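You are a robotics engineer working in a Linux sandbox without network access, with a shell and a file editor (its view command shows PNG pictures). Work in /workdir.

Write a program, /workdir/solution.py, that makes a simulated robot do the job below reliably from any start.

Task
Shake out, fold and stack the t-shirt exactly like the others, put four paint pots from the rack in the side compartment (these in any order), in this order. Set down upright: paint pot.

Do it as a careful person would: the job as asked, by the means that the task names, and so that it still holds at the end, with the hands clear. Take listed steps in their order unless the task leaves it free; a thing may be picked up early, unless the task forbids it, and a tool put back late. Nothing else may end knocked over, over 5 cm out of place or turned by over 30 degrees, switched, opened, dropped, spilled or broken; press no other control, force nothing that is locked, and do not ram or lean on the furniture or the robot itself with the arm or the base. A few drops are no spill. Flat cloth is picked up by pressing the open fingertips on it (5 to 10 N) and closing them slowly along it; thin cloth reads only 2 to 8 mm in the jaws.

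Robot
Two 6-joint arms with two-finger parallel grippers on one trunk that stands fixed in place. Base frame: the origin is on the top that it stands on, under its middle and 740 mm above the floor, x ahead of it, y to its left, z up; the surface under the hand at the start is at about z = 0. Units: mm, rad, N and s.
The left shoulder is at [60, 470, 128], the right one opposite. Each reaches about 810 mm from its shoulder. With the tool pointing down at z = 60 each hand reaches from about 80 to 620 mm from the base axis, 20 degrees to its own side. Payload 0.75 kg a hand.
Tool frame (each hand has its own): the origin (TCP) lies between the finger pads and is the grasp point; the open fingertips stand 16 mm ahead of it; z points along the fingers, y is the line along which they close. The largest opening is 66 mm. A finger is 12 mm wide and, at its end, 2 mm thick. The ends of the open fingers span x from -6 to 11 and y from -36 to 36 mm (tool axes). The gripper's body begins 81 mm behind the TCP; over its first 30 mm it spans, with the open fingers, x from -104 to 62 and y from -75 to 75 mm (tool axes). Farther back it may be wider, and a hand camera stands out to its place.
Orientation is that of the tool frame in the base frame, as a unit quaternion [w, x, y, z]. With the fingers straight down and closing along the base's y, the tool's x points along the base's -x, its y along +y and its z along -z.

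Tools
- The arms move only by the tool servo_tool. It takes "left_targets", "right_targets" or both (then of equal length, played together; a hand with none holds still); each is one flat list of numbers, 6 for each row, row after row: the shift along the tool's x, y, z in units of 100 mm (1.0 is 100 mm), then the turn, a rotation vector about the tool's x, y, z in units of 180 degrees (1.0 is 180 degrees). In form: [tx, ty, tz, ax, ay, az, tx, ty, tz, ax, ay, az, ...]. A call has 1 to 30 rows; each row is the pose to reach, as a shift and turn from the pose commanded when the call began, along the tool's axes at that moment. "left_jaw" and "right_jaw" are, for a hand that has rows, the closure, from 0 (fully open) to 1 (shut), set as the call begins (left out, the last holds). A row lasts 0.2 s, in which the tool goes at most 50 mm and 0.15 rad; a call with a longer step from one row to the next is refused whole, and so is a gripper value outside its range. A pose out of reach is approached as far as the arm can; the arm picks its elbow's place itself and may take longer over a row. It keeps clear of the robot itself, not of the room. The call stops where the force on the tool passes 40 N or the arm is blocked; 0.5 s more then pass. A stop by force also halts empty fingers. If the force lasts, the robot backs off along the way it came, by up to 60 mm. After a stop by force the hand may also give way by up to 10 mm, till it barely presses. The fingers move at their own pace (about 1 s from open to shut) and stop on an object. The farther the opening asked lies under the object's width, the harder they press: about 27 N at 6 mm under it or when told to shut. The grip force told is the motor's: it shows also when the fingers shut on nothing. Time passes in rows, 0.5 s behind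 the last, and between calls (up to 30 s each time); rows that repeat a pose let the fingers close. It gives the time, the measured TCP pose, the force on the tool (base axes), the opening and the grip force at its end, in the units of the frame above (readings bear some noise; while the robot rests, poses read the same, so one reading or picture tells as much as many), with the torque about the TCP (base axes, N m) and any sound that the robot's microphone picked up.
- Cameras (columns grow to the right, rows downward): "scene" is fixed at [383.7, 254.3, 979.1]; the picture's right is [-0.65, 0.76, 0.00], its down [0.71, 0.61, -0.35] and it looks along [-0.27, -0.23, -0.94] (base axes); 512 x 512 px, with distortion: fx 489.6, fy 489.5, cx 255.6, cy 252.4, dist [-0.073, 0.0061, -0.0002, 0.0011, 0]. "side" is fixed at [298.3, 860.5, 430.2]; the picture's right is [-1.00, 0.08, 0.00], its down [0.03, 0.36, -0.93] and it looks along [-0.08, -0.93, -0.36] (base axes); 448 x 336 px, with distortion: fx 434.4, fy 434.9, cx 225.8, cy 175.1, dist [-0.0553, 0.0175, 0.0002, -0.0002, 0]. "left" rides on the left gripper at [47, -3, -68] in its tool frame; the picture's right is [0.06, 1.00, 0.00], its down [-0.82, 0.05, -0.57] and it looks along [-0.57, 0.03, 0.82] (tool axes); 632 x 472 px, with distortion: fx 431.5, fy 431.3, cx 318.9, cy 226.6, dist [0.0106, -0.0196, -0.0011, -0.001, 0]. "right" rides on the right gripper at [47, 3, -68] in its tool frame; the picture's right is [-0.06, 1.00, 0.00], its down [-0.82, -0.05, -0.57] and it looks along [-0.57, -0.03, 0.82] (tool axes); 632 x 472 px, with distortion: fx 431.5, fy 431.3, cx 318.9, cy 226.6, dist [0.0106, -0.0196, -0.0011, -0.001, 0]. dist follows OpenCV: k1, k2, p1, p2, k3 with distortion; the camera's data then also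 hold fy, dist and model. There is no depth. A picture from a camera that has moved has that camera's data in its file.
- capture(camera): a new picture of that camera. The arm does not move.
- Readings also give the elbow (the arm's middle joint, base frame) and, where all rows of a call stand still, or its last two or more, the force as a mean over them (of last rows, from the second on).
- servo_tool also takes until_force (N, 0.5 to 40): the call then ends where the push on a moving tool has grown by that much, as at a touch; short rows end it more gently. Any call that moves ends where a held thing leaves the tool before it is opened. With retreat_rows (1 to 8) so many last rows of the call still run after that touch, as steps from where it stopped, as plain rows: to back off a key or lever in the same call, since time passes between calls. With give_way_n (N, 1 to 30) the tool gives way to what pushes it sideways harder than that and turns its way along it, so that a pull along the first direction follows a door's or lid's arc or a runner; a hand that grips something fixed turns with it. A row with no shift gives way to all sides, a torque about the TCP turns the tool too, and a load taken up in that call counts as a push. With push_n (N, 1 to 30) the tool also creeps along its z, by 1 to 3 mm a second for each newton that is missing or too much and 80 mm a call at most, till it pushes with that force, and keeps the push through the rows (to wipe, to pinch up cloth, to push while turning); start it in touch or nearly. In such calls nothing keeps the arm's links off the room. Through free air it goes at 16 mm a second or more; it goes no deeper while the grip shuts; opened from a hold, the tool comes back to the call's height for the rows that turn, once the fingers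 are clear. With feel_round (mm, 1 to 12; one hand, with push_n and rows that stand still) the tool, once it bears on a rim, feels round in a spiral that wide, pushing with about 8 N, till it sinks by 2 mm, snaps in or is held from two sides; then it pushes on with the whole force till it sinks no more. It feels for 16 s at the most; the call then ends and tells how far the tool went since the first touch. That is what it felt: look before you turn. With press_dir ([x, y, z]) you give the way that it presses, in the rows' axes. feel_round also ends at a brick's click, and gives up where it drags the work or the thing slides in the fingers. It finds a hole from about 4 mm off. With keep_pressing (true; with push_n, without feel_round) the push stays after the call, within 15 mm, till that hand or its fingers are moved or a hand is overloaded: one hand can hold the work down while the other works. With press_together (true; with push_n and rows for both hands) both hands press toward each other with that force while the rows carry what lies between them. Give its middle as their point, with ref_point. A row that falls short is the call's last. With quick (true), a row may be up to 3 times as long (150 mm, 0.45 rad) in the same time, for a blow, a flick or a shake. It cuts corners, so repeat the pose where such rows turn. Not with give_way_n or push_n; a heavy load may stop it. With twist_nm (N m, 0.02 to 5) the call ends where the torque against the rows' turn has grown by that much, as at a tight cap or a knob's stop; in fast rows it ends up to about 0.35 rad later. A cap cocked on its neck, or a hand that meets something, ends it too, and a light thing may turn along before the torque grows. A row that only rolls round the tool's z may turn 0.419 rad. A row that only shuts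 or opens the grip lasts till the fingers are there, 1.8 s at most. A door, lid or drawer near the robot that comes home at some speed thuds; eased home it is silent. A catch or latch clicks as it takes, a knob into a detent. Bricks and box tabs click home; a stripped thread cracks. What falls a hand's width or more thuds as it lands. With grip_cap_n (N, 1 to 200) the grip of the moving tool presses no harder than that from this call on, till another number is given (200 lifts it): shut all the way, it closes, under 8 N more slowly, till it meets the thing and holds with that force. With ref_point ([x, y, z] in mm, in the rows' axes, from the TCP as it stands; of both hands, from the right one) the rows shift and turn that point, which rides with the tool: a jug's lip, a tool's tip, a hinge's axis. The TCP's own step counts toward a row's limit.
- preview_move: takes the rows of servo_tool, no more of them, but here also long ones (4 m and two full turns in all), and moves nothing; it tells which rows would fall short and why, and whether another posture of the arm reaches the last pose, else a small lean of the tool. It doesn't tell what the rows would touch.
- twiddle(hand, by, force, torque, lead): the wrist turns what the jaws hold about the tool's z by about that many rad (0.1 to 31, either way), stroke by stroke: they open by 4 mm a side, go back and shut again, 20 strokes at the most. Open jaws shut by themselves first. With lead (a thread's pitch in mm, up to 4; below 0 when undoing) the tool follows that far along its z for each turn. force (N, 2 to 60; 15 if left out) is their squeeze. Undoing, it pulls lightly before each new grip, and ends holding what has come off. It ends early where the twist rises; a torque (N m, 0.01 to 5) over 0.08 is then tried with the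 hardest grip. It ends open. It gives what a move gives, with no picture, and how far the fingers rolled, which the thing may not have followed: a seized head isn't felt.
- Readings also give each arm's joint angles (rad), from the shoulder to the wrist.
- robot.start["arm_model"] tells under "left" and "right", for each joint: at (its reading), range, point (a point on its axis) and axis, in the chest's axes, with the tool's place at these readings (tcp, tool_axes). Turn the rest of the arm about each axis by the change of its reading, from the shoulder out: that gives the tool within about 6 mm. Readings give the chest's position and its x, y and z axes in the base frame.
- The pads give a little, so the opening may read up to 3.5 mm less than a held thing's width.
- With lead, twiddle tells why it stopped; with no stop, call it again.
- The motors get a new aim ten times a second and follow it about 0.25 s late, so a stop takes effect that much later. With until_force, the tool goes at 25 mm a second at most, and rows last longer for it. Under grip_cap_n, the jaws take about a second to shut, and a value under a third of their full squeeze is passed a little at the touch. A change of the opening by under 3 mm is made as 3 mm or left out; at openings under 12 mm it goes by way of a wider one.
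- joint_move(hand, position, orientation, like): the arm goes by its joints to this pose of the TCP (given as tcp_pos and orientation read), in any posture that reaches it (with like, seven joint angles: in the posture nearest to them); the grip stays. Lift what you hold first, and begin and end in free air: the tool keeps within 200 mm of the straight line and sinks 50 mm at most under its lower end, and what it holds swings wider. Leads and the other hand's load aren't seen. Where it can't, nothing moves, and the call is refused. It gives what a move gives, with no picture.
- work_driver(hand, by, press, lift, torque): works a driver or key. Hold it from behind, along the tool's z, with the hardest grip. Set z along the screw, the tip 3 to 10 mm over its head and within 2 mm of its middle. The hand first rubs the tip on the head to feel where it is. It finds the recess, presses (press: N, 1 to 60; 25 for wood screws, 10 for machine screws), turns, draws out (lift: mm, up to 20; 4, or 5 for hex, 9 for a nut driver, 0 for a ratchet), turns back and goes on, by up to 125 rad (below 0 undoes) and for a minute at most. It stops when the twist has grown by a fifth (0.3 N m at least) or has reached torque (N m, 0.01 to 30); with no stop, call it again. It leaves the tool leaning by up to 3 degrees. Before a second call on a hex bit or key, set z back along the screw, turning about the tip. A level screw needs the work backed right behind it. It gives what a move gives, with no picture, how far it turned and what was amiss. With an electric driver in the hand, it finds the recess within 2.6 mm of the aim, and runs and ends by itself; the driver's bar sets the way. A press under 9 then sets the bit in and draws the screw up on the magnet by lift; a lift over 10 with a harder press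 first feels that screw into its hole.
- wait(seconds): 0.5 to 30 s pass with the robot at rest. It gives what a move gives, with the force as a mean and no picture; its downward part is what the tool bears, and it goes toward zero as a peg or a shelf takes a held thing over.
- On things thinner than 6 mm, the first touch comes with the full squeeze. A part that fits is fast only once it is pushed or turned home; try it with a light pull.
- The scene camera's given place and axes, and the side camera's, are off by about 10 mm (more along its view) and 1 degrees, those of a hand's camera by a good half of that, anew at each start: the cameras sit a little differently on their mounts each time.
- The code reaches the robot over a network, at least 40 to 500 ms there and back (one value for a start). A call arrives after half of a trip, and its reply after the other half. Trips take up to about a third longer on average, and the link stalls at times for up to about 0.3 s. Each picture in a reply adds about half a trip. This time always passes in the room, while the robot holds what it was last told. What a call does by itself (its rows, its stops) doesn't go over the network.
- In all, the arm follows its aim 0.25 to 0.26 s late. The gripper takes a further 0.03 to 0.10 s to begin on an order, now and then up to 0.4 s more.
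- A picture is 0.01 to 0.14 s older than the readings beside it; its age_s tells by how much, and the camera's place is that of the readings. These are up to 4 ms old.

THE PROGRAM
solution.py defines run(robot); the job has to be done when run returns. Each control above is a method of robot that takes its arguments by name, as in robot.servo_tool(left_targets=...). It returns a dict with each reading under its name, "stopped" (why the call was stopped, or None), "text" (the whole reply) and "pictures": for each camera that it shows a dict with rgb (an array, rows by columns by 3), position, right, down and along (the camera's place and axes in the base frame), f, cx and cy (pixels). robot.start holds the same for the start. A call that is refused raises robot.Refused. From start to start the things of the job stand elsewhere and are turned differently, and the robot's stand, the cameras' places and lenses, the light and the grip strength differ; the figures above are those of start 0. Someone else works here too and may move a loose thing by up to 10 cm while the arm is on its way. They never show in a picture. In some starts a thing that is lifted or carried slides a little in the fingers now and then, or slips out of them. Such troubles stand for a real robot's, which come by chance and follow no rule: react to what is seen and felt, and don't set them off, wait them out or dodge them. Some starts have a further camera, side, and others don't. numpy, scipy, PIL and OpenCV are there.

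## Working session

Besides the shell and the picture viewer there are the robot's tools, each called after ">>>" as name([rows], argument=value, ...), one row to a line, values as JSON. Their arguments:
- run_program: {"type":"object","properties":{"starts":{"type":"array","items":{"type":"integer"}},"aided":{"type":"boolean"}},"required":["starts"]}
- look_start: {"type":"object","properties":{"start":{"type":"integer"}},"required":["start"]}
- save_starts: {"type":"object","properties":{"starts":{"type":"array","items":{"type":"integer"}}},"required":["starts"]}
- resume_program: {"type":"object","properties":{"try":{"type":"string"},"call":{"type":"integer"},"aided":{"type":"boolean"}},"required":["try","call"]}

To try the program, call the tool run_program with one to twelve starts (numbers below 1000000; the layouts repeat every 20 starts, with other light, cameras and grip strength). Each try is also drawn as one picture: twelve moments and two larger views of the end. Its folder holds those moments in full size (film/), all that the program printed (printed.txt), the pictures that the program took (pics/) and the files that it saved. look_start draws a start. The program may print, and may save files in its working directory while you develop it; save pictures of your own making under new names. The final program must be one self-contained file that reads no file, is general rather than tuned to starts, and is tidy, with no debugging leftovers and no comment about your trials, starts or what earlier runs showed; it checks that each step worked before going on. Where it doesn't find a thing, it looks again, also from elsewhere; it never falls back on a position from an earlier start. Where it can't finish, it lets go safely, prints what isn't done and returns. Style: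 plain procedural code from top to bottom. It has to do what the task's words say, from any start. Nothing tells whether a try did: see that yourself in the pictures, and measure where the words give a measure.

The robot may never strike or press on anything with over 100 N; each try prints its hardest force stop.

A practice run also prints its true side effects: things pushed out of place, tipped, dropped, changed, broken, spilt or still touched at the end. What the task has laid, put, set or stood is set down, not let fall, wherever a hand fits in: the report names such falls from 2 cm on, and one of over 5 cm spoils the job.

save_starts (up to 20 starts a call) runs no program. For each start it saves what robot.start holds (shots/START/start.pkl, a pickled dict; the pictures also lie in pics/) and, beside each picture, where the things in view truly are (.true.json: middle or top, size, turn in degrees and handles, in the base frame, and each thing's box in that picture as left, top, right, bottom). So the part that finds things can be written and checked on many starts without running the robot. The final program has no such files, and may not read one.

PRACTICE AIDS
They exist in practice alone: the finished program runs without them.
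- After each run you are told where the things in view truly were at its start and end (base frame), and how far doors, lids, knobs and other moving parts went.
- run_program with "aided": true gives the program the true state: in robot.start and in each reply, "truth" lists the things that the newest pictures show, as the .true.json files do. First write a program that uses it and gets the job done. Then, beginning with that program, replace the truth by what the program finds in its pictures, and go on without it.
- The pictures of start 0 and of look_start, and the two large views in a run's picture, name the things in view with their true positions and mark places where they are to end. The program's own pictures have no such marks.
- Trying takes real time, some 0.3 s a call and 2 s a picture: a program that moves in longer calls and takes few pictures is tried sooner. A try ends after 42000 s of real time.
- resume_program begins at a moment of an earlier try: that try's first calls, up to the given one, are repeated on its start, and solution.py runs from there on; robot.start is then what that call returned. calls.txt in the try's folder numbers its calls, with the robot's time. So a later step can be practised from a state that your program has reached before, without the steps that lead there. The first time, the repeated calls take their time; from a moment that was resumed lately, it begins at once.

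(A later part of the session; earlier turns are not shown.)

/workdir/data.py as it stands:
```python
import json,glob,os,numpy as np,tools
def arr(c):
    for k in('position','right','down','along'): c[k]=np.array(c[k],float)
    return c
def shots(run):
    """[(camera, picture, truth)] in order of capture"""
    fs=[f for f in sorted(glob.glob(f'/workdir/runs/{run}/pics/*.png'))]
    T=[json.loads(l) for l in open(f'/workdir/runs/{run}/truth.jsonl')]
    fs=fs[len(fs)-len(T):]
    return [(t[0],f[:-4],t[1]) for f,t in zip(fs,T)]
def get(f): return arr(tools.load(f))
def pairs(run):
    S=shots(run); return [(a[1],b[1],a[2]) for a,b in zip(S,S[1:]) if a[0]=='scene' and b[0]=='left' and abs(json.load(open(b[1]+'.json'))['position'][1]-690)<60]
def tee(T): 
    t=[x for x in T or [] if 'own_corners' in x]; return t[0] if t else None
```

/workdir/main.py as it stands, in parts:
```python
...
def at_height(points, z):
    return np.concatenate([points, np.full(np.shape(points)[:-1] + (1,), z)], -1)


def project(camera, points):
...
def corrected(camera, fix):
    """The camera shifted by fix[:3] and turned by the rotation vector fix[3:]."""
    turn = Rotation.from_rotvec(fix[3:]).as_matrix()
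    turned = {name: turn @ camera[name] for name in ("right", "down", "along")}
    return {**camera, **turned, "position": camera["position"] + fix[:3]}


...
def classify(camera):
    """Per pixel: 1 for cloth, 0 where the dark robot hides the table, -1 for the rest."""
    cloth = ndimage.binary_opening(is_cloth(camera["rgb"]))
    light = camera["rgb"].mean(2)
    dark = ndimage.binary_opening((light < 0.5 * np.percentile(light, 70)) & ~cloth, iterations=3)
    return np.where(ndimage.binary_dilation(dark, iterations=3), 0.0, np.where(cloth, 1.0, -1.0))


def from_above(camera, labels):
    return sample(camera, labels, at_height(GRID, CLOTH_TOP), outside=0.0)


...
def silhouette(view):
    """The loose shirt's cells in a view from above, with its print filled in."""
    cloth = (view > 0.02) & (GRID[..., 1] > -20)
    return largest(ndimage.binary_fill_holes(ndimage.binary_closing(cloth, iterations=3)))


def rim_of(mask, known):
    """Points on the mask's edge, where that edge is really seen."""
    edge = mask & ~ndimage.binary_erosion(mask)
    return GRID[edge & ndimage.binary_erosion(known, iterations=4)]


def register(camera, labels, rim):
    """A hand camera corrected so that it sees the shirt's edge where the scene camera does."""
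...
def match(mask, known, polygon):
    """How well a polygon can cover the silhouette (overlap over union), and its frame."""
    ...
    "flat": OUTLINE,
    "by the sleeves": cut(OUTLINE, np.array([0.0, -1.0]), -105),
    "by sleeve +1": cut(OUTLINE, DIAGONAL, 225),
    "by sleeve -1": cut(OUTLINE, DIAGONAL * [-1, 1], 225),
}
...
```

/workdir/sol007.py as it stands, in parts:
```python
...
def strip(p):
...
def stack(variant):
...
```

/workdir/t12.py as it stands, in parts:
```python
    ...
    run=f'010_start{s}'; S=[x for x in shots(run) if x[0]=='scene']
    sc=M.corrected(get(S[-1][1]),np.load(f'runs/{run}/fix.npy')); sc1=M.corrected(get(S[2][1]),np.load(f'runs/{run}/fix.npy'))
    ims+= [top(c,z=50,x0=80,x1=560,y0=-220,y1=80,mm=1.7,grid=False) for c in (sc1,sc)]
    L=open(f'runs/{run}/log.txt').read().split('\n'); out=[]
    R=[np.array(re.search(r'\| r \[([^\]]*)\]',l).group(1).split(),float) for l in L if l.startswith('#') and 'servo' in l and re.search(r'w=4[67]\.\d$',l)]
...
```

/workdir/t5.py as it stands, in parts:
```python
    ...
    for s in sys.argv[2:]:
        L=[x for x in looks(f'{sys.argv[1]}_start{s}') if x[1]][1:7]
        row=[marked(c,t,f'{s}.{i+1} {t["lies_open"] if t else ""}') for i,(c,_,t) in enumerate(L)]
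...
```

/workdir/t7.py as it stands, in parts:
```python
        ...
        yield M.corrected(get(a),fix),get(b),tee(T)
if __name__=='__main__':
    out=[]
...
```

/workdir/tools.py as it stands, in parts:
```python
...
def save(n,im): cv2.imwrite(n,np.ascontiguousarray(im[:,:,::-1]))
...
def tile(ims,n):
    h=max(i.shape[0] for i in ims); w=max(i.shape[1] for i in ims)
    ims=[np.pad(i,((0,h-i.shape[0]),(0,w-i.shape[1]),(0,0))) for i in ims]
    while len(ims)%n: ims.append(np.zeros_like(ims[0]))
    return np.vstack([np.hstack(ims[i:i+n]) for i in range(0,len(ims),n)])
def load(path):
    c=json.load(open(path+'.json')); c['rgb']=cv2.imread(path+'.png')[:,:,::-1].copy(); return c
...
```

>>> run_program(starts=[0,1,2,3,4,5,6,7,8,9,10,11], aided=true)

```text
start 0: the program ran to its end; ended at 479 s after 272 calls; force stops 0; side effects: none; picture: runs/011_start0/film.png
truly, at the start (base frame, mm): teal t-shirt middle [325.0, 336.0, 30.0], its own corners (two of the hem, then the upper outer ends) [[371.0, 270.0, 2.0], [352.0, 351.0, 5.0], [390.0, 394.0, 1.0], [310.0, 232.0, 1.0]], the middle of its top edge [266.0, 418.0, 9.0], 18% lying open; paint pot middle [151.0, -168.0, 30.0], turned 85.0 degrees; side compartment top [376.0, -11.0, 4.0], turned 88.0 degrees; paint pot middle [166.0, 12.0, 30.0], turned 85.0 degrees; paint pot middle [161.0, -48.0, 30.0], turned 85.0 degrees; paint pot middle [156.0, -108.0, 30.0], turned 85.0 degrees; folded t-shirt middle [374.0, -183.0, 35.0], turned 89.0 degrees; gift box middle [372.0, -136.0, 15.0], turned 88.0 degrees; folded t-shirt middle [368.0, -183.0, 14.0], turned 87.0 degrees; rack middle [158.0, -78.0, 5.0], turned 85.0 degrees
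truly, at the end (base frame, mm): teal t-shirt middle [415.0, 343.0, 7.0], its own corners (two of the hem, then the upper outer ends) [[182.0, 507.0, 2.0], [202.0, 183.0, 12.0], [485.0, 113.0, 21.0], [462.0, 600.0, 6.0]], the middle of its top edge [431.0, 327.0, 7.0], 68% lying open; paint pot middle [430.0, -10.0, 28.0], turned -6.0 degrees; side compartment top [358.0, -11.0, 4.0], turned 91.0 degrees; paint pot middle [375.0, -12.0, 28.0], turned -7.0 degrees; paint pot middle [325.0, -11.0, 28.0], turned -6.0 degrees; paint pot middle [273.0, -12.0, 28.0], turned -6.0 degrees; folded t-shirt middle [364.0, -183.0, 35.0], turned 91.0 degrees; folded t-shirt middle [357.0, -185.0, 14.0], turned 90.0 degrees; gift box middle [359.0, -136.0, 15.0], turned 91.0 degrees

start 1: the program ran to its end; ended at 450 s after 215 calls; force stops 0; side effects: tee is still touched; picture: runs/011_start1/film.png
truly, at the start (base frame, mm): teal t-shirt middle [315.0, 335.0, 30.0], its own corners (two of the hem, then the upper outer ends) [[244.0, 298.0, 2.0], [327.0, 307.0, 5.0], [364.0, 264.0, 1.0], [215.0, 364.0, 1.0]], the middle of its top edge [404.0, 383.0, 9.0], 17% lying open; paint pot middle [140.0, -189.0, 30.0], turned 91.0 degrees; side compartment top [371.0, -31.0, 4.0], turned 90.0 degrees; paint pot middle [136.0, -9.0, 30.0], turned 91.0 degrees; paint pot middle [139.0, -129.0, 30.0], turned 91.0 degrees; paint pot middle [137.0, -69.0, 30.0], turned 91.0 degrees; folded t-shirt middle [374.0, -203.0, 35.0], turned 90.0 degrees; gift box middle [370.0, -156.0, 15.0], turned 90.0 degrees; folded t-shirt middle [368.0, -204.0, 14.0], turned 89.0 degrees; rack middle [138.0, -99.0, 5.0], turned 91.0 degrees
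truly, at the end (base frame, mm): teal t-shirt middle [250.0, 257.0, 6.0], its own corners (two of the hem, then the upper outer ends) [[488.0, 404.0, 2.0], [195.0, 509.0, 24.0], [-24.0, 263.0, 13.0], [461.0, 74.0, 9.0]], the middle of its top edge [236.0, 252.0, 6.0], 70% lying open; paint pot middle [417.0, -28.0, 28.0], turned 1.0 degrees; side compartment top [371.0, -30.0, 4.0], turned 90.0 degrees; paint pot middle [367.0, -30.0, 28.0], turned 1.0 degrees; paint pot middle [314.0, -28.0, 28.0], turned 1.0 degrees; paint pot middle [265.0, -28.0, 28.0], turned 2.0 degrees; folded t-shirt middle [374.0, -203.0, 35.0], turned 90.0 degrees; folded t-shirt middle [368.0, -204.0, 14.0], turned 89.0 degrees; gift box middle [370.0, -156.0, 15.0], turned 90.0 degrees; rack middle [137.0, -107.0, 5.0], turned 91.0 degrees

start 2: the program ran to its end; ended at 521 s after 239 calls; force stops 0; side effects: none; picture: runs/011_start2/film.png
truly, at the start (base frame, mm): teal t-shirt middle [324.0, 345.0, 30.0], its own corners (two of the hem, then the upper outer ends) [[391.0, 390.0, 2.0], [310.0, 372.0, 5.0], [268.0, 411.0, 1.0], [427.0, 328.0, 1.0]], the middle of its top edge [241.0, 288.0, 9.0], 17% lying open; paint pot middle [150.0, -110.0, 30.0], turned 89.0 degrees; side compartment top [358.0, -20.0, 4.0], turned 89.0 degrees; paint pot middle [151.0, -50.0, 30.0], turned 89.0 degrees; paint pot middle [148.0, -170.0, 30.0], turned 89.0 degrees; paint pot middle [153.0, 10.0, 30.0], turned 89.0 degrees; folded t-shirt middle [359.0, -192.0, 35.0], turned 90.0 degrees; gift box middle [356.0, -145.0, 15.0], turned 89.0 degrees; folded t-shirt middle [353.0, -193.0, 14.0], turned 88.0 degrees; rack middle [150.0, -80.0, 5.0], turned 89.0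 degrees
truly, at the end (base frame, mm): teal t-shirt middle [450.0, 284.0, 13.0], its own corners (two of the hem, then the upper outer ends) [[397.0, 466.0, 10.0], [429.0, 503.0, 2.0], [314.0, 231.0, 4.0], [472.0, 172.0, 2.0]], the middle of its top edge [459.0, 136.0, 28.0], 40% lying open; paint pot middle [404.0, -21.0, 28.0], turned -2.0 degrees; side compartment top [359.0, -20.0, 4.0], turned 89.0 degrees; paint pot middle [353.0, -19.0, 28.0], turned -3.0 degrees; paint pot middle [304.0, -20.0, 28.0], turned -2.0 degrees; paint pot middle [253.0, -19.0, 28.0], turned -2.0 degrees; folded t-shirt middle [359.0, -192.0, 35.0], turned 90.0 degrees; folded t-shirt middle [353.0, -193.0, 14.0], turned 88.0 degrees; gift box middle [356.0, -145.0, 15.0], turned 89.0 degrees

start 3: the program ran to its end; ended at 488 s after 235 calls; force stops 0; side effects: tee is still touched; picture: runs/011_start3/film.png
truly, at the start (base frame, mm): teal t-shirt middle [314.0, 343.0, 30.0], its own corners (two of the hem, then the upper outer ends) [[260.0, 403.0, 2.0], [290.0, 325.0, 5.0], [258.0, 278.0, 1.0], [316.0, 448.0, 1.0]], the middle of its top edge [383.0, 269.0, 9.0], 18% lying open; paint pot middle [150.0, -123.0, 30.0], turned 88.0 degrees; side compartment top [370.0, -28.0, 4.0], turned 91.0 degrees; paint pot middle [152.0, -63.0, 30.0], turned 88.0 degrees; paint pot middle [147.0, -182.0, 30.0], turned 88.0 degrees; paint pot middle [155.0, -3.0, 30.0], turned 88.0 degrees; folded t-shirt middle [378.0, -200.0, 35.0], turned 92.0 degrees; gift box middle [373.0, -153.0, 15.0], turned 91.0 degrees; rack middle [151.0, -93.0, 5.0], turned 88.0 degrees; folded t-shirt middle [370.0, -203.0, 14.0], turned 90.0 degrees
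truly, at the end (base frame, mm): teal t-shirt middle [287.0, 276.0, 4.0], its own corners (two of the hem, then the upper outer ends) [[520.0, 468.0, 11.0], [201.0, 555.0, 2.0], [19.0, 244.0, 21.0], [516.0, 83.0, 4.0]], the middle of its top edge [229.0, 73.0, 2.0], 95% lying open; paint pot middle [419.0, -25.0, 28.0], turned -2.0 degrees; side compartment top [370.0, -28.0, 4.0], turned 91.0 degrees; paint pot middle [370.0, -27.0, 28.0], turned -2.0 degrees; paint pot middle [322.0, -29.0, 28.0], turned -2.0 degrees; paint pot middle [272.0, -31.0, 28.0], turned -3.0 degrees; folded t-shirt middle [378.0, -200.0, 35.0], turned 92.0 degrees; folded t-shirt middle [370.0, -203.0, 14.0], turned 90.0 degrees; gift box middle [373.0, -153.0, 15.0], turned 91.0 degrees; rack middle [146.0, -103.0, 5.0], turned 87.0 degrees

start 4: the program ran to its end; ended at 458 s after 241 calls; force stops 0; side effects: none; picture: runs/011_start4/film.png
truly, at the start (base frame, mm): teal t-shirt middle [325.0, 335.0, 30.0], its own corners (two of the hem, then the upper outer ends) [[365.0, 266.0, 2.0], [353.0, 348.0, 5.0], [394.0, 387.0, 1.0], [301.0, 234.0, 1.0]], the middle of its top edge [273.0, 422.0, 9.0], 17% lying open; paint pot middle [136.0, -56.0, 30.0], turned 92.0 degrees; side compartment top [358.0, -6.0, 4.0], turned 96.0 degrees; paint pot middle [138.0, -116.0, 30.0], turned 92.0 degrees; paint pot middle [134.0, 4.0, 30.0], turned 92.0 degrees; paint pot middle [140.0, -176.0, 30.0], turned 92.0 degrees; folded t-shirt middle [379.0, -177.0, 35.0], turned 96.0 degrees; gift box middle [370.0, -131.0, 15.0], turned 96.0 degrees; folded t-shirt middle [369.0, -184.0, 14.0], turned 95.0 degrees; rack middle [137.0, -86.0, 5.0], turned 92.0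 degrees
truly, at the end (base frame, mm): teal t-shirt middle [270.0, 267.0, 9.0], its own corners (two of the hem, then the upper outer ends) [[316.0, 522.0, 15.0], [368.0, 486.0, 17.0], [215.0, 140.0, 10.0], [295.0, 127.0, 23.0]], the middle of its top edge [197.0, 69.0, 2.0], 45% lying open; paint pot middle [407.0, -11.0, 28.0], turned 7.0 degrees; side compartment top [345.0, -20.0, 4.0], turned 97.0 degrees; paint pot middle [356.0, -18.0, 28.0], turned 7.0 degrees; paint pot middle [305.0, -15.0, 28.0], turned 8.0 degrees; paint pot middle [256.0, -22.0, 28.0], turned 9.0 degrees; folded t-shirt middle [369.0, -190.0, 35.0], turned 97.0 degrees; folded t-shirt middle [360.0, -198.0, 14.0], turned 96.0 degrees; gift box middle [360.0, -145.0, 15.0], turned 97.0 degrees

start 5: the program ran to its end; ended at 411 s after 234 calls; force stops 0; side effects: tee is still touched; picture: runs/011_start5/film.png
truly, at the start (base frame, mm): teal t-shirt middle [324.0, 345.0, 30.0], its own corners (two of the hem, then the upper outer ends) [[391.0, 389.0, 2.0], [310.0, 372.0, 5.0], [269.0, 411.0, 1.0], [427.0, 327.0, 1.0]], the middle of its top edge [240.0, 288.0, 9.0], 17% lying open; paint pot middle [154.0, -123.0, 30.0], turned 96.0 degrees; side compartment top [365.0, 5.0, 4.0], turned 90.0 degrees; paint pot middle [159.0, -182.0, 30.0], turned 96.0 degrees; paint pot middle [148.0, -63.0, 30.0], turned 96.0 degrees; paint pot middle [142.0, -3.0, 30.0], turned 96.0 degrees; folded t-shirt middle [369.0, -167.0, 35.0], turned 91.0 degrees; gift box middle [365.0, -120.0, 15.0], turned 90.0 degrees; folded t-shirt middle [363.0, -169.0, 14.0], turned 89.0 degrees; rack middle [151.0, -93.0, 5.0], turned 96.0 degrees
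truly, at the end (base frame, mm): teal t-shirt middle [264.0, 282.0, 5.0], its own corners (two of the hem, then the upper outer ends) [[232.0, 557.0, 11.0], [423.0, 452.0, 2.0], [483.0, 90.0, 7.0], [13.0, 259.0, 6.0]], the middle of its top edge [202.0, 88.0, 2.0], 87% lying open; paint pot middle [414.0, 2.0, 28.0], turned 6.0 degrees; side compartment top [361.0, 0.0, 4.0], turned 90.0 degrees; paint pot middle [360.0, 0.0, 28.0], turned 7.0 degrees; paint pot middle [311.0, 6.0, 28.0], turned 7.0 degrees; paint pot middle [263.0, 10.0, 28.0], turned 7.0 degrees; folded t-shirt middle [366.0, -172.0, 35.0], turned 91.0 degrees; folded t-shirt middle [359.0, -174.0, 14.0], turned 89.0 degrees; gift box middle [361.0, -125.0, 15.0], turned 90.0 degrees; rack middle [148.0, -100.0, 5.0], turned 96.0 degrees

start 6: the program ran to its end; ended at 306 s after 160 calls; force stops 0; side effects: tee is still touched; picture: runs/011_start6/film.png
truly, at the start (base frame, mm): teal t-shirt middle [318.0, 334.0, 30.0], its own corners (two of the hem, then the upper outer ends) [[272.0, 268.0, 2.0], [341.0, 314.0, 5.0], [394.0, 293.0, 1.0], [216.0, 312.0, 1.0]], the middle of its top edge [374.0, 418.0, 9.0], 17% lying open; paint pot middle [138.0, -172.0, 30.0], turned 87.0 degrees; side compartment top [362.0, -26.0, 4.0], turned 89.0 degrees; paint pot middle [148.0, 8.0, 30.0], turned 87.0 degrees; paint pot middle [145.0, -52.0, 30.0], turned 87.0 degrees; paint pot middle [141.0, -112.0, 30.0], turned 87.0 degrees; gift box middle [360.0, -152.0, 15.0], turned 89.0 degrees; folded t-shirt middle [362.0, -199.0, 35.0], turned 89.0 degrees; folded t-shirt middle [357.0, -199.0, 14.0], turned 88.0 degrees; rack middle [143.0, -82.0, 5.0], turned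 87.0 degrees
truly, at the end (base frame, mm): teal t-shirt middle [258.0, 264.0, 7.0], its own corners (two of the hem, then the upper outer ends) [[221.0, 548.0, 11.0], [438.0, 411.0, 2.0], [244.0, 173.0, 23.0], [15.0, 228.0, 15.0]], the middle of its top edge [211.0, 53.0, 2.0], 75% lying open; paint pot middle [405.0, -27.0, 28.0], turned -7.0 degrees; side compartment top [362.0, -26.0, 4.0], turned 89.0 degrees; paint pot middle [356.0, -25.0, 28.0], turned -6.0 degrees; paint pot middle [300.0, -25.0, 28.0], turned -6.0 degrees; paint pot middle [250.0, -26.0, 28.0], turned -7.0 degrees; folded t-shirt middle [363.0, -198.0, 35.0], turned 89.0 degrees; folded t-shirt middle [357.0, -199.0, 14.0], turned 88.0 degrees; gift box middle [360.0, -151.0, 15.0], turned 89.0 degrees

start 7: the program ran to its end; ended at 493 s after 246 calls; force stops 0; side effects: none; picture: runs/011_start7/film.png
truly, at the start (base frame, mm): teal t-shirt middle [317.0, 334.0, 30.0], its own corners (two of the hem, then the upper outer ends) [[256.0, 281.0, 2.0], [334.0, 309.0, 5.0], [381.0, 277.0, 1.0], [212.0, 338.0, 1.0]], the middle of its top edge [391.0, 402.0, 9.0], 17% lying open; paint pot middle [150.0, -54.0, 30.0], turned 91.0 degrees; side compartment top [365.0, -19.0, 4.0], turned 87.0 degrees; paint pot middle [152.0, -174.0, 30.0], turned 91.0 degrees; paint pot middle [149.0, 6.0, 30.0], turned 91.0 degrees; paint pot middle [151.0, -114.0, 30.0], turned 91.0 degrees; folded t-shirt middle [360.0, -191.0, 35.0], turned 88.0 degrees; gift box middle [359.0, -144.0, 15.0], turned 87.0 degrees; rack middle [150.0, -84.0, 5.0], turned 91.0 degrees; folded t-shirt middle [354.0, -191.0, 14.0], turned 87.0 degrees
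truly, at the end (base frame, mm): teal t-shirt middle [441.0, 296.0, 12.0], its own corners (two of the hem, then the upper outer ends) [[467.0, 559.0, 2.0], [308.0, 453.0, 2.0], [332.0, 144.0, 6.0], [379.0, 240.0, 7.0]], the middle of its top edge [535.0, 83.0, 2.0], 49% lying open; paint pot middle [410.0, -20.0, 28.0], turned -5.0 degrees; side compartment top [365.0, -19.0, 4.0], turned 87.0 degrees; paint pot middle [361.0, -16.0, 28.0], turned -2.0 degrees; paint pot middle [307.0, -16.0, 28.0], turned -2.0 degrees; paint pot middle [259.0, -20.0, 28.0], turned -6.0 degrees; folded t-shirt middle [360.0, -191.0, 35.0], turned 88.0 degrees; folded t-shirt middle [354.0, -191.0, 14.0], turned 87.0 degrees; gift box middle [359.0, -144.0, 15.0], turned 87.0 degrees

start 8: the program ran to its end; ended at 379 s after 196 calls; force stops 0; side effects: tee is still touched; picture: runs/011_start8/film.png
truly, at the start (base frame, mm): teal t-shirt middle [314.0, 337.0, 30.0], its own corners (two of the hem, then the upper outer ends) [[234.0, 328.0, 2.0], [314.0, 307.0, 5.0], [334.0, 253.0, 1.0], [230.0, 400.0, 1.0]], the middle of its top edge [414.0, 350.0, 9.0], 17% lying open; paint pot middle [137.0, -183.0, 30.0], turned 83.0 degrees; side compartment top [370.0, -28.0, 4.0], turned 89.0 degrees; paint pot middle [144.0, -124.0, 30.0], turned 83.0 degrees; paint pot middle [151.0, -64.0, 30.0], turned 83.0 degrees; paint pot middle [158.0, -4.0, 30.0], turned 83.0 degrees; folded t-shirt middle [370.0, -200.0, 35.0], turned 89.0 degrees; gift box middle [367.0, -154.0, 15.0], turned 89.0 degrees; folded t-shirt middle [364.0, -201.0, 14.0], turned 88.0 degrees; rack middle [147.0, -94.0, 5.0], turned 83.0 degrees
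truly, at the end (base frame, mm): teal t-shirt middle [233.0, 261.0, 7.0], its own corners (two of the hem, then the upper outer ends) [[191.0, 541.0, 9.0], [423.0, 422.0, 2.0], [180.0, 138.0, 28.0], [-6.0, 234.0, 22.0]], the middle of its top edge [197.0, 51.0, 2.0], 71% lying open; paint pot middle [425.0, -29.0, 28.0], turned -9.0 degrees; side compartment top [370.0, -28.0, 4.0], turned 89.0 degrees; paint pot middle [366.0, -31.0, 28.0], turned -8.0 degrees; paint pot middle [315.0, -26.0, 28.0], turned -8.0 degrees; paint pot middle [263.0, -27.0, 28.0], turned -8.0 degrees; folded t-shirt middle [370.0, -200.0, 35.0], turned 89.0 degrees; folded t-shirt middle [364.0, -201.0, 14.0], turned 88.0 degrees; gift box middle [367.0, -153.0, 15.0], turned 89.0 degrees; rack middle [147.0, -100.0, 5.0], turned 83.0 degrees

start 9: the program ran to its end; ended at 362 s after 183 calls; force stops 1, the hardest at 40 N; side effects: gift box was pushed out of place; picture: runs/011_start9/film.png
truly, at the start (base frame, mm): teal t-shirt middle [321.0, 333.0, 30.0], its own corners (two of the hem, then the upper outer ends) [[308.0, 254.0, 2.0], [351.0, 325.0, 5.0], [407.0, 330.0, 1.0], [238.0, 270.0, 1.0]], the middle of its top edge [336.0, 433.0, 9.0], 17% lying open; paint pot middle [154.0, -110.0, 30.0], turned 91.0 degrees; side compartment top [355.0, 2.0, 4.0], turned 91.0 degrees; paint pot middle [155.0, -170.0, 30.0], turned 91.0 degrees; paint pot middle [153.0, 10.0, 30.0], turned 91.0 degrees; paint pot middle [153.0, -50.0, 30.0], turned 91.0 degrees; folded t-shirt middle [363.0, -169.0, 35.0], turned 92.0 degrees; gift box middle [358.0, -123.0, 15.0], turned 91.0 degrees; folded t-shirt middle [356.0, -173.0, 14.0], turned 91.0 degrees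; rack middle [154.0, -80.0, 5.0], turned 91.0 degrees
truly, at the end (base frame, mm): teal t-shirt middle [368.0, -178.0, 12.0], its own corners (two of the hem, then the upper outer ends) [[323.0, -298.0, 2.0], [361.0, -84.0, 4.0], [307.0, -140.0, 5.0], [324.0, -309.0, 9.0]], the middle of its top edge [212.0, -162.0, 2.0], 36% lying open; paint pot middle [404.0, 7.0, 77.0], turned 4.0 degrees; side compartment top [324.0, -17.0, 12.0], turned -175.0 degrees; paint pot middle [333.0, 51.0, 25.0], turned 67.0 degrees; paint pot middle [299.0, 8.0, 35.0], turned 8.0 degrees; paint pot middle [249.0, 1.0, 24.0], turned 6.0 degrees

start 10: the program ran to its end; ended at 375 s after 213 calls; force stops 0; side effects: tee is still touched; picture: runs/011_start10/film.png
truly, at the start (base frame, mm): teal t-shirt middle [326.0, 336.0, 30.0], its own corners (two of the hem, then the upper outer ends) [[373.0, 271.0, 2.0], [352.0, 351.0, 5.0], [389.0, 395.0, 1.0], [312.0, 232.0, 1.0]], the middle of its top edge [265.0, 417.0, 9.0], 18% lying open; paint pot middle [154.0, -9.0, 30.0], turned 93.0 degrees; side compartment top [378.0, -8.0, 4.0], turned 90.0 degrees; paint pot middle [157.0, -69.0, 30.0], turned 93.0 degrees; paint pot middle [163.0, -189.0, 30.0], turned 93.0 degrees; paint pot middle [160.0, -129.0, 30.0], turned 93.0 degrees; folded t-shirt middle [383.0, -180.0, 35.0], turned 91.0 degrees; gift box middle [379.0, -133.0, 15.0], turned 90.0 degrees; rack middle [158.0, -99.0, 5.0], turned 93.0 degrees; folded t-shirt middle [376.0, -183.0, 14.0], turned 90.0 degrees
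truly, at the end (base frame, mm): teal t-shirt middle [278.0, 277.0, 6.0], its own corners (two of the hem, then the upper outer ends) [[519.0, 445.0, 8.0], [186.0, 533.0, 10.0], [6.0, 244.0, 6.0], [480.0, 76.0, 19.0]], the middle of its top edge [264.0, 252.0, 6.0], 74% lying open; paint pot middle [428.0, -1.0, 28.0], turned 8.0 degrees; side compartment top [378.0, -8.0, 4.0], turned 90.0 degrees; paint pot middle [377.0, -1.0, 28.0], turned 3.0 degrees; paint pot middle [330.0, -3.0, 28.0], turned 4.0 degrees; paint pot middle [279.0, 0.0, 28.0], turned 4.0 degrees; folded t-shirt middle [383.0, -180.0, 35.0], turned 91.0 degrees; folded t-shirt middle [376.0, -182.0, 14.0], turned 90.0 degrees; gift box middle [379.0, -133.0, 15.0], turned 90.0 degrees; rack middle [154.0, -104.0, 5.0], turned 93.0 degrees

start 11: the program ran to its end; ended at 509 s after 328 calls; force stops 0; side effects: tee is still touched; picture: runs/011_start11/film.png
truly, at the start (base frame, mm): teal t-shirt middle [325.0, 344.0, 30.0], its own corners (two of the hem, then the upper outer ends) [[399.0, 375.0, 2.0], [316.0, 373.0, 5.0], [282.0, 419.0, 1.0], [423.0, 308.0, 1.0]], the middle of its top edge [233.0, 304.0, 9.0], 17% lying open; paint pot middle [155.0, -170.0, 30.0], turned 90.0 degrees; side compartment top [380.0, -23.0, 4.0], turned 89.0 degrees; paint pot middle [155.0, 10.0, 30.0], turned 90.0 degrees; paint pot middle [155.0, -50.0, 30.0], turned 90.0 degrees; paint pot middle [155.0, -110.0, 30.0], turned 90.0 degrees; folded t-shirt middle [381.0, -195.0, 35.0], turned 90.0 degrees; rack middle [155.0, -80.0, 5.0], turned 90.0 degrees; gift box middle [378.0, -148.0, 15.0], turned 89.0 degrees; folded t-shirt middle [375.0, -196.0, 14.0],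 turned 88.0 degrees
truly, at the end (base frame, mm): teal t-shirt middle [261.0, 271.0, 5.0], its own corners (two of the hem, then the upper outer ends) [[192.0, 557.0, 12.0], [396.0, 430.0, 2.0], [469.0, 80.0, 6.0], [37.0, 192.0, 5.0]], the middle of its top edge [196.0, 68.0, 2.0], 85% lying open; paint pot middle [426.0, -28.0, 28.0], turned -9.0 degrees; side compartment top [392.0, -29.0, 4.0], turned 87.0 degrees; paint pot middle [376.0, -24.0, 28.0], turned -12.0 degrees; paint pot middle [323.0, -22.0, 28.0], turned -11.0 degrees; paint pot middle [275.0, -22.0, 28.0], turned -11.0 degrees; folded t-shirt middle [387.0, -201.0, 35.0], turned 88.0 degrees; folded t-shirt middle [381.0, -200.0, 14.0], turned 86.0 degrees; gift box middle [386.0, -154.0, 15.0], turned 87.0 degrees; rack middle [188.0, -97.0, 5.0], turned 80.0 degrees
```

```bash
cd /workdir; cat > ov.py <<'EOF'
"""python ov.py RUN starts... : one tile per survey (scene + left cam merged)"""
import sys,re,json,numpy as np,cv2,os
from data import *; from tools import tile,save; import main as M
MM=3.6; X,Y=np.meshgrid(640-MM*np.arange(200),720-MM*np.arange(205),indexing='ij'); P=M.at_height(np.stack([X,Y],-1),4.)
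def px(p): return (int((720-p[1])/MM),int((640-p[0])/MM))
def warp(c,P=P):
    uv=M.project(c,P).astype(np.float32); h,w=c['rgb'].shape[:2]
    return cv2.remap(c['rgb'],uv[...,0],uv[...,1],cv2.INTER_LINEAR),(uv[...,0]>0)&(uv[...,0]<w-1)&(uv[...,1]>0)&(uv[...,1]<h-1)
def surveys(run):
    S=shots(run); N=[json.loads(l)[2] for l in open(f'runs/{run}/truth.jsonl')]
    return [(n,a[1],b[1],a[2]) for n,a,b in zip(N,S,S[1:]) if a[0]=='scene' and b[0]=='left']
def merged(run,a,b,P=P):
    sc=M.corrected(get(a),np.load(f'runs/{run}/fix.npy')); lf=get(b)
    view=M.from_above(sc,M.classify(sc)); known=M.ndimage.binary_erosion(M.ndimage.binary_closing(view!=0),iterations=2)
    lf=M.register(lf,M.classify(lf),M.rim_of(M.silhouette(view),known))
    A,ok=warp(sc,P); B,_=warp(lf,P); return np.ascontiguousarray(np.where(ok[...,None],A,B))
if __name__=='__main__':
    ims=[]; W=int(os.environ.get('W',9))
    for s in sys.argv[2:]:
        run=f'{sys.argv[1]}_start{s}'; L=open(f'runs/{run}/log.txt').read().split('\n'); row=[]
        for n,a,b,T in surveys(run)[1:]:
            im=merged(run,a,b); t=tee(T)
            if t:
                for k,p in zip('HhsSN',t['own_corners']+[t['neck']]): cv2.putText(im,k,tuple(np.add(px(p),(-4,4))),0,.4,(255,255,0),1)
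            i=[k for k,l in enumerate(L) if l.startswith(f'#{n+1} cap')][0]; txt=' '.join(l for l in L[i+1:i+3] if not l.startswith('#') and 'fits' not in l)
            m=re.match(r'ROUND (.*?) (\d\.\d+)',txt); lab=(m.group(1).replace('by the sleeves','D').replace('by sleeve +1','C').replace('by sleeve -1','B')+' '+m.group(2)) if m else txt.strip()[:9]
            cv2.putText(im,f'{s} #{n} {lab}',(2,196),0,.42,(255,0,0),1); row.append(im)
        ims+=row+[0*row[0]]*(-len(row)%W)
    save(os.environ.get('O','v/a.png'),tile(ims,W))
EOF
W=8 python ov.py 011 0 1 2 3 4 5 & W=8 O=v/b.png python ov.py 011 6 7 8 9 10 11; wait; for s in 0 1 2 3 4 5 6 7 8 9 10 11; do echo "== $s"; grep -E 'SETB|MISS|RECOV|!!|one side|strip' runs/011_start$s/log.txt | cut -c1-130 | uniq -w 12; done
```

```text
== 0
SETBACK the shirt would not lie flat
== 1
SETBACK a pose was out of reach
SETBACK the shirt would not lie flat
== 2
SETBACK the shirt would not lie flat
== 3
SETBACK a pose was out of reach
SETBACK the shirt would not lie flat
== 4
  one side [234.7  70.4  74.1] [-240.3   82.5 -167.2   86.1]
  strip [239.3  71.8  75.1] [-106.8   68.  -108.1   68.9]
   MISSED ['left']
SETBACK the fingers did not catch the cloth
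== 5
SETBACK the shirt would not lie flat
== 6
  one side [209.5  66.6  68.7] [-249.3   99.8 -176.9  127.2]
SETBACK a pose was out of reach
== 7
SETBACK a pose was out of reach
SETBACK the shirt would not lie flat
== 8
SETBACK a pose was out of reach
  one side [194.9  56.2  69.2] [-248.3   86.5 -168.4  110.4]
SETBACK a pose was out of reach
== 9
  one side [220.   78.4  70.3] [-238.6   97.3 -175.2   99.1]
  strip [203.   79.3  68.2] [ -90.8  103.9 -103.8   88.9]
SETBACK stopped in row 3 (right hand): the force on the tool passed its limit at 40 N (the readings are from after the stop); the 
== 10
SETBACK a pose was out of reach
SETBACK the shirt would not lie flat
== 11
SETBACK a pose was out of reach
   MISSED ['right']
SETBACK stopped in row 2 (right hand): the arm was blocked (forearm on the robot's body); the commanded pose is now the measured o
  RECOVER stopped in row 2 (right hand): the arm was blocked (forearm on the robot's body); the commanded pose is now the measured
SETBACK stopped in row 2 (right hand): the arm was blocked (forearm on the robot's body); the commanded pose is now the measured o
  RECOVER stopped in row 2 (right hand): the arm was blocked (forearm on the robot's body); the commanded pose is now the measured
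SETBACK the green pot was not gripped
```

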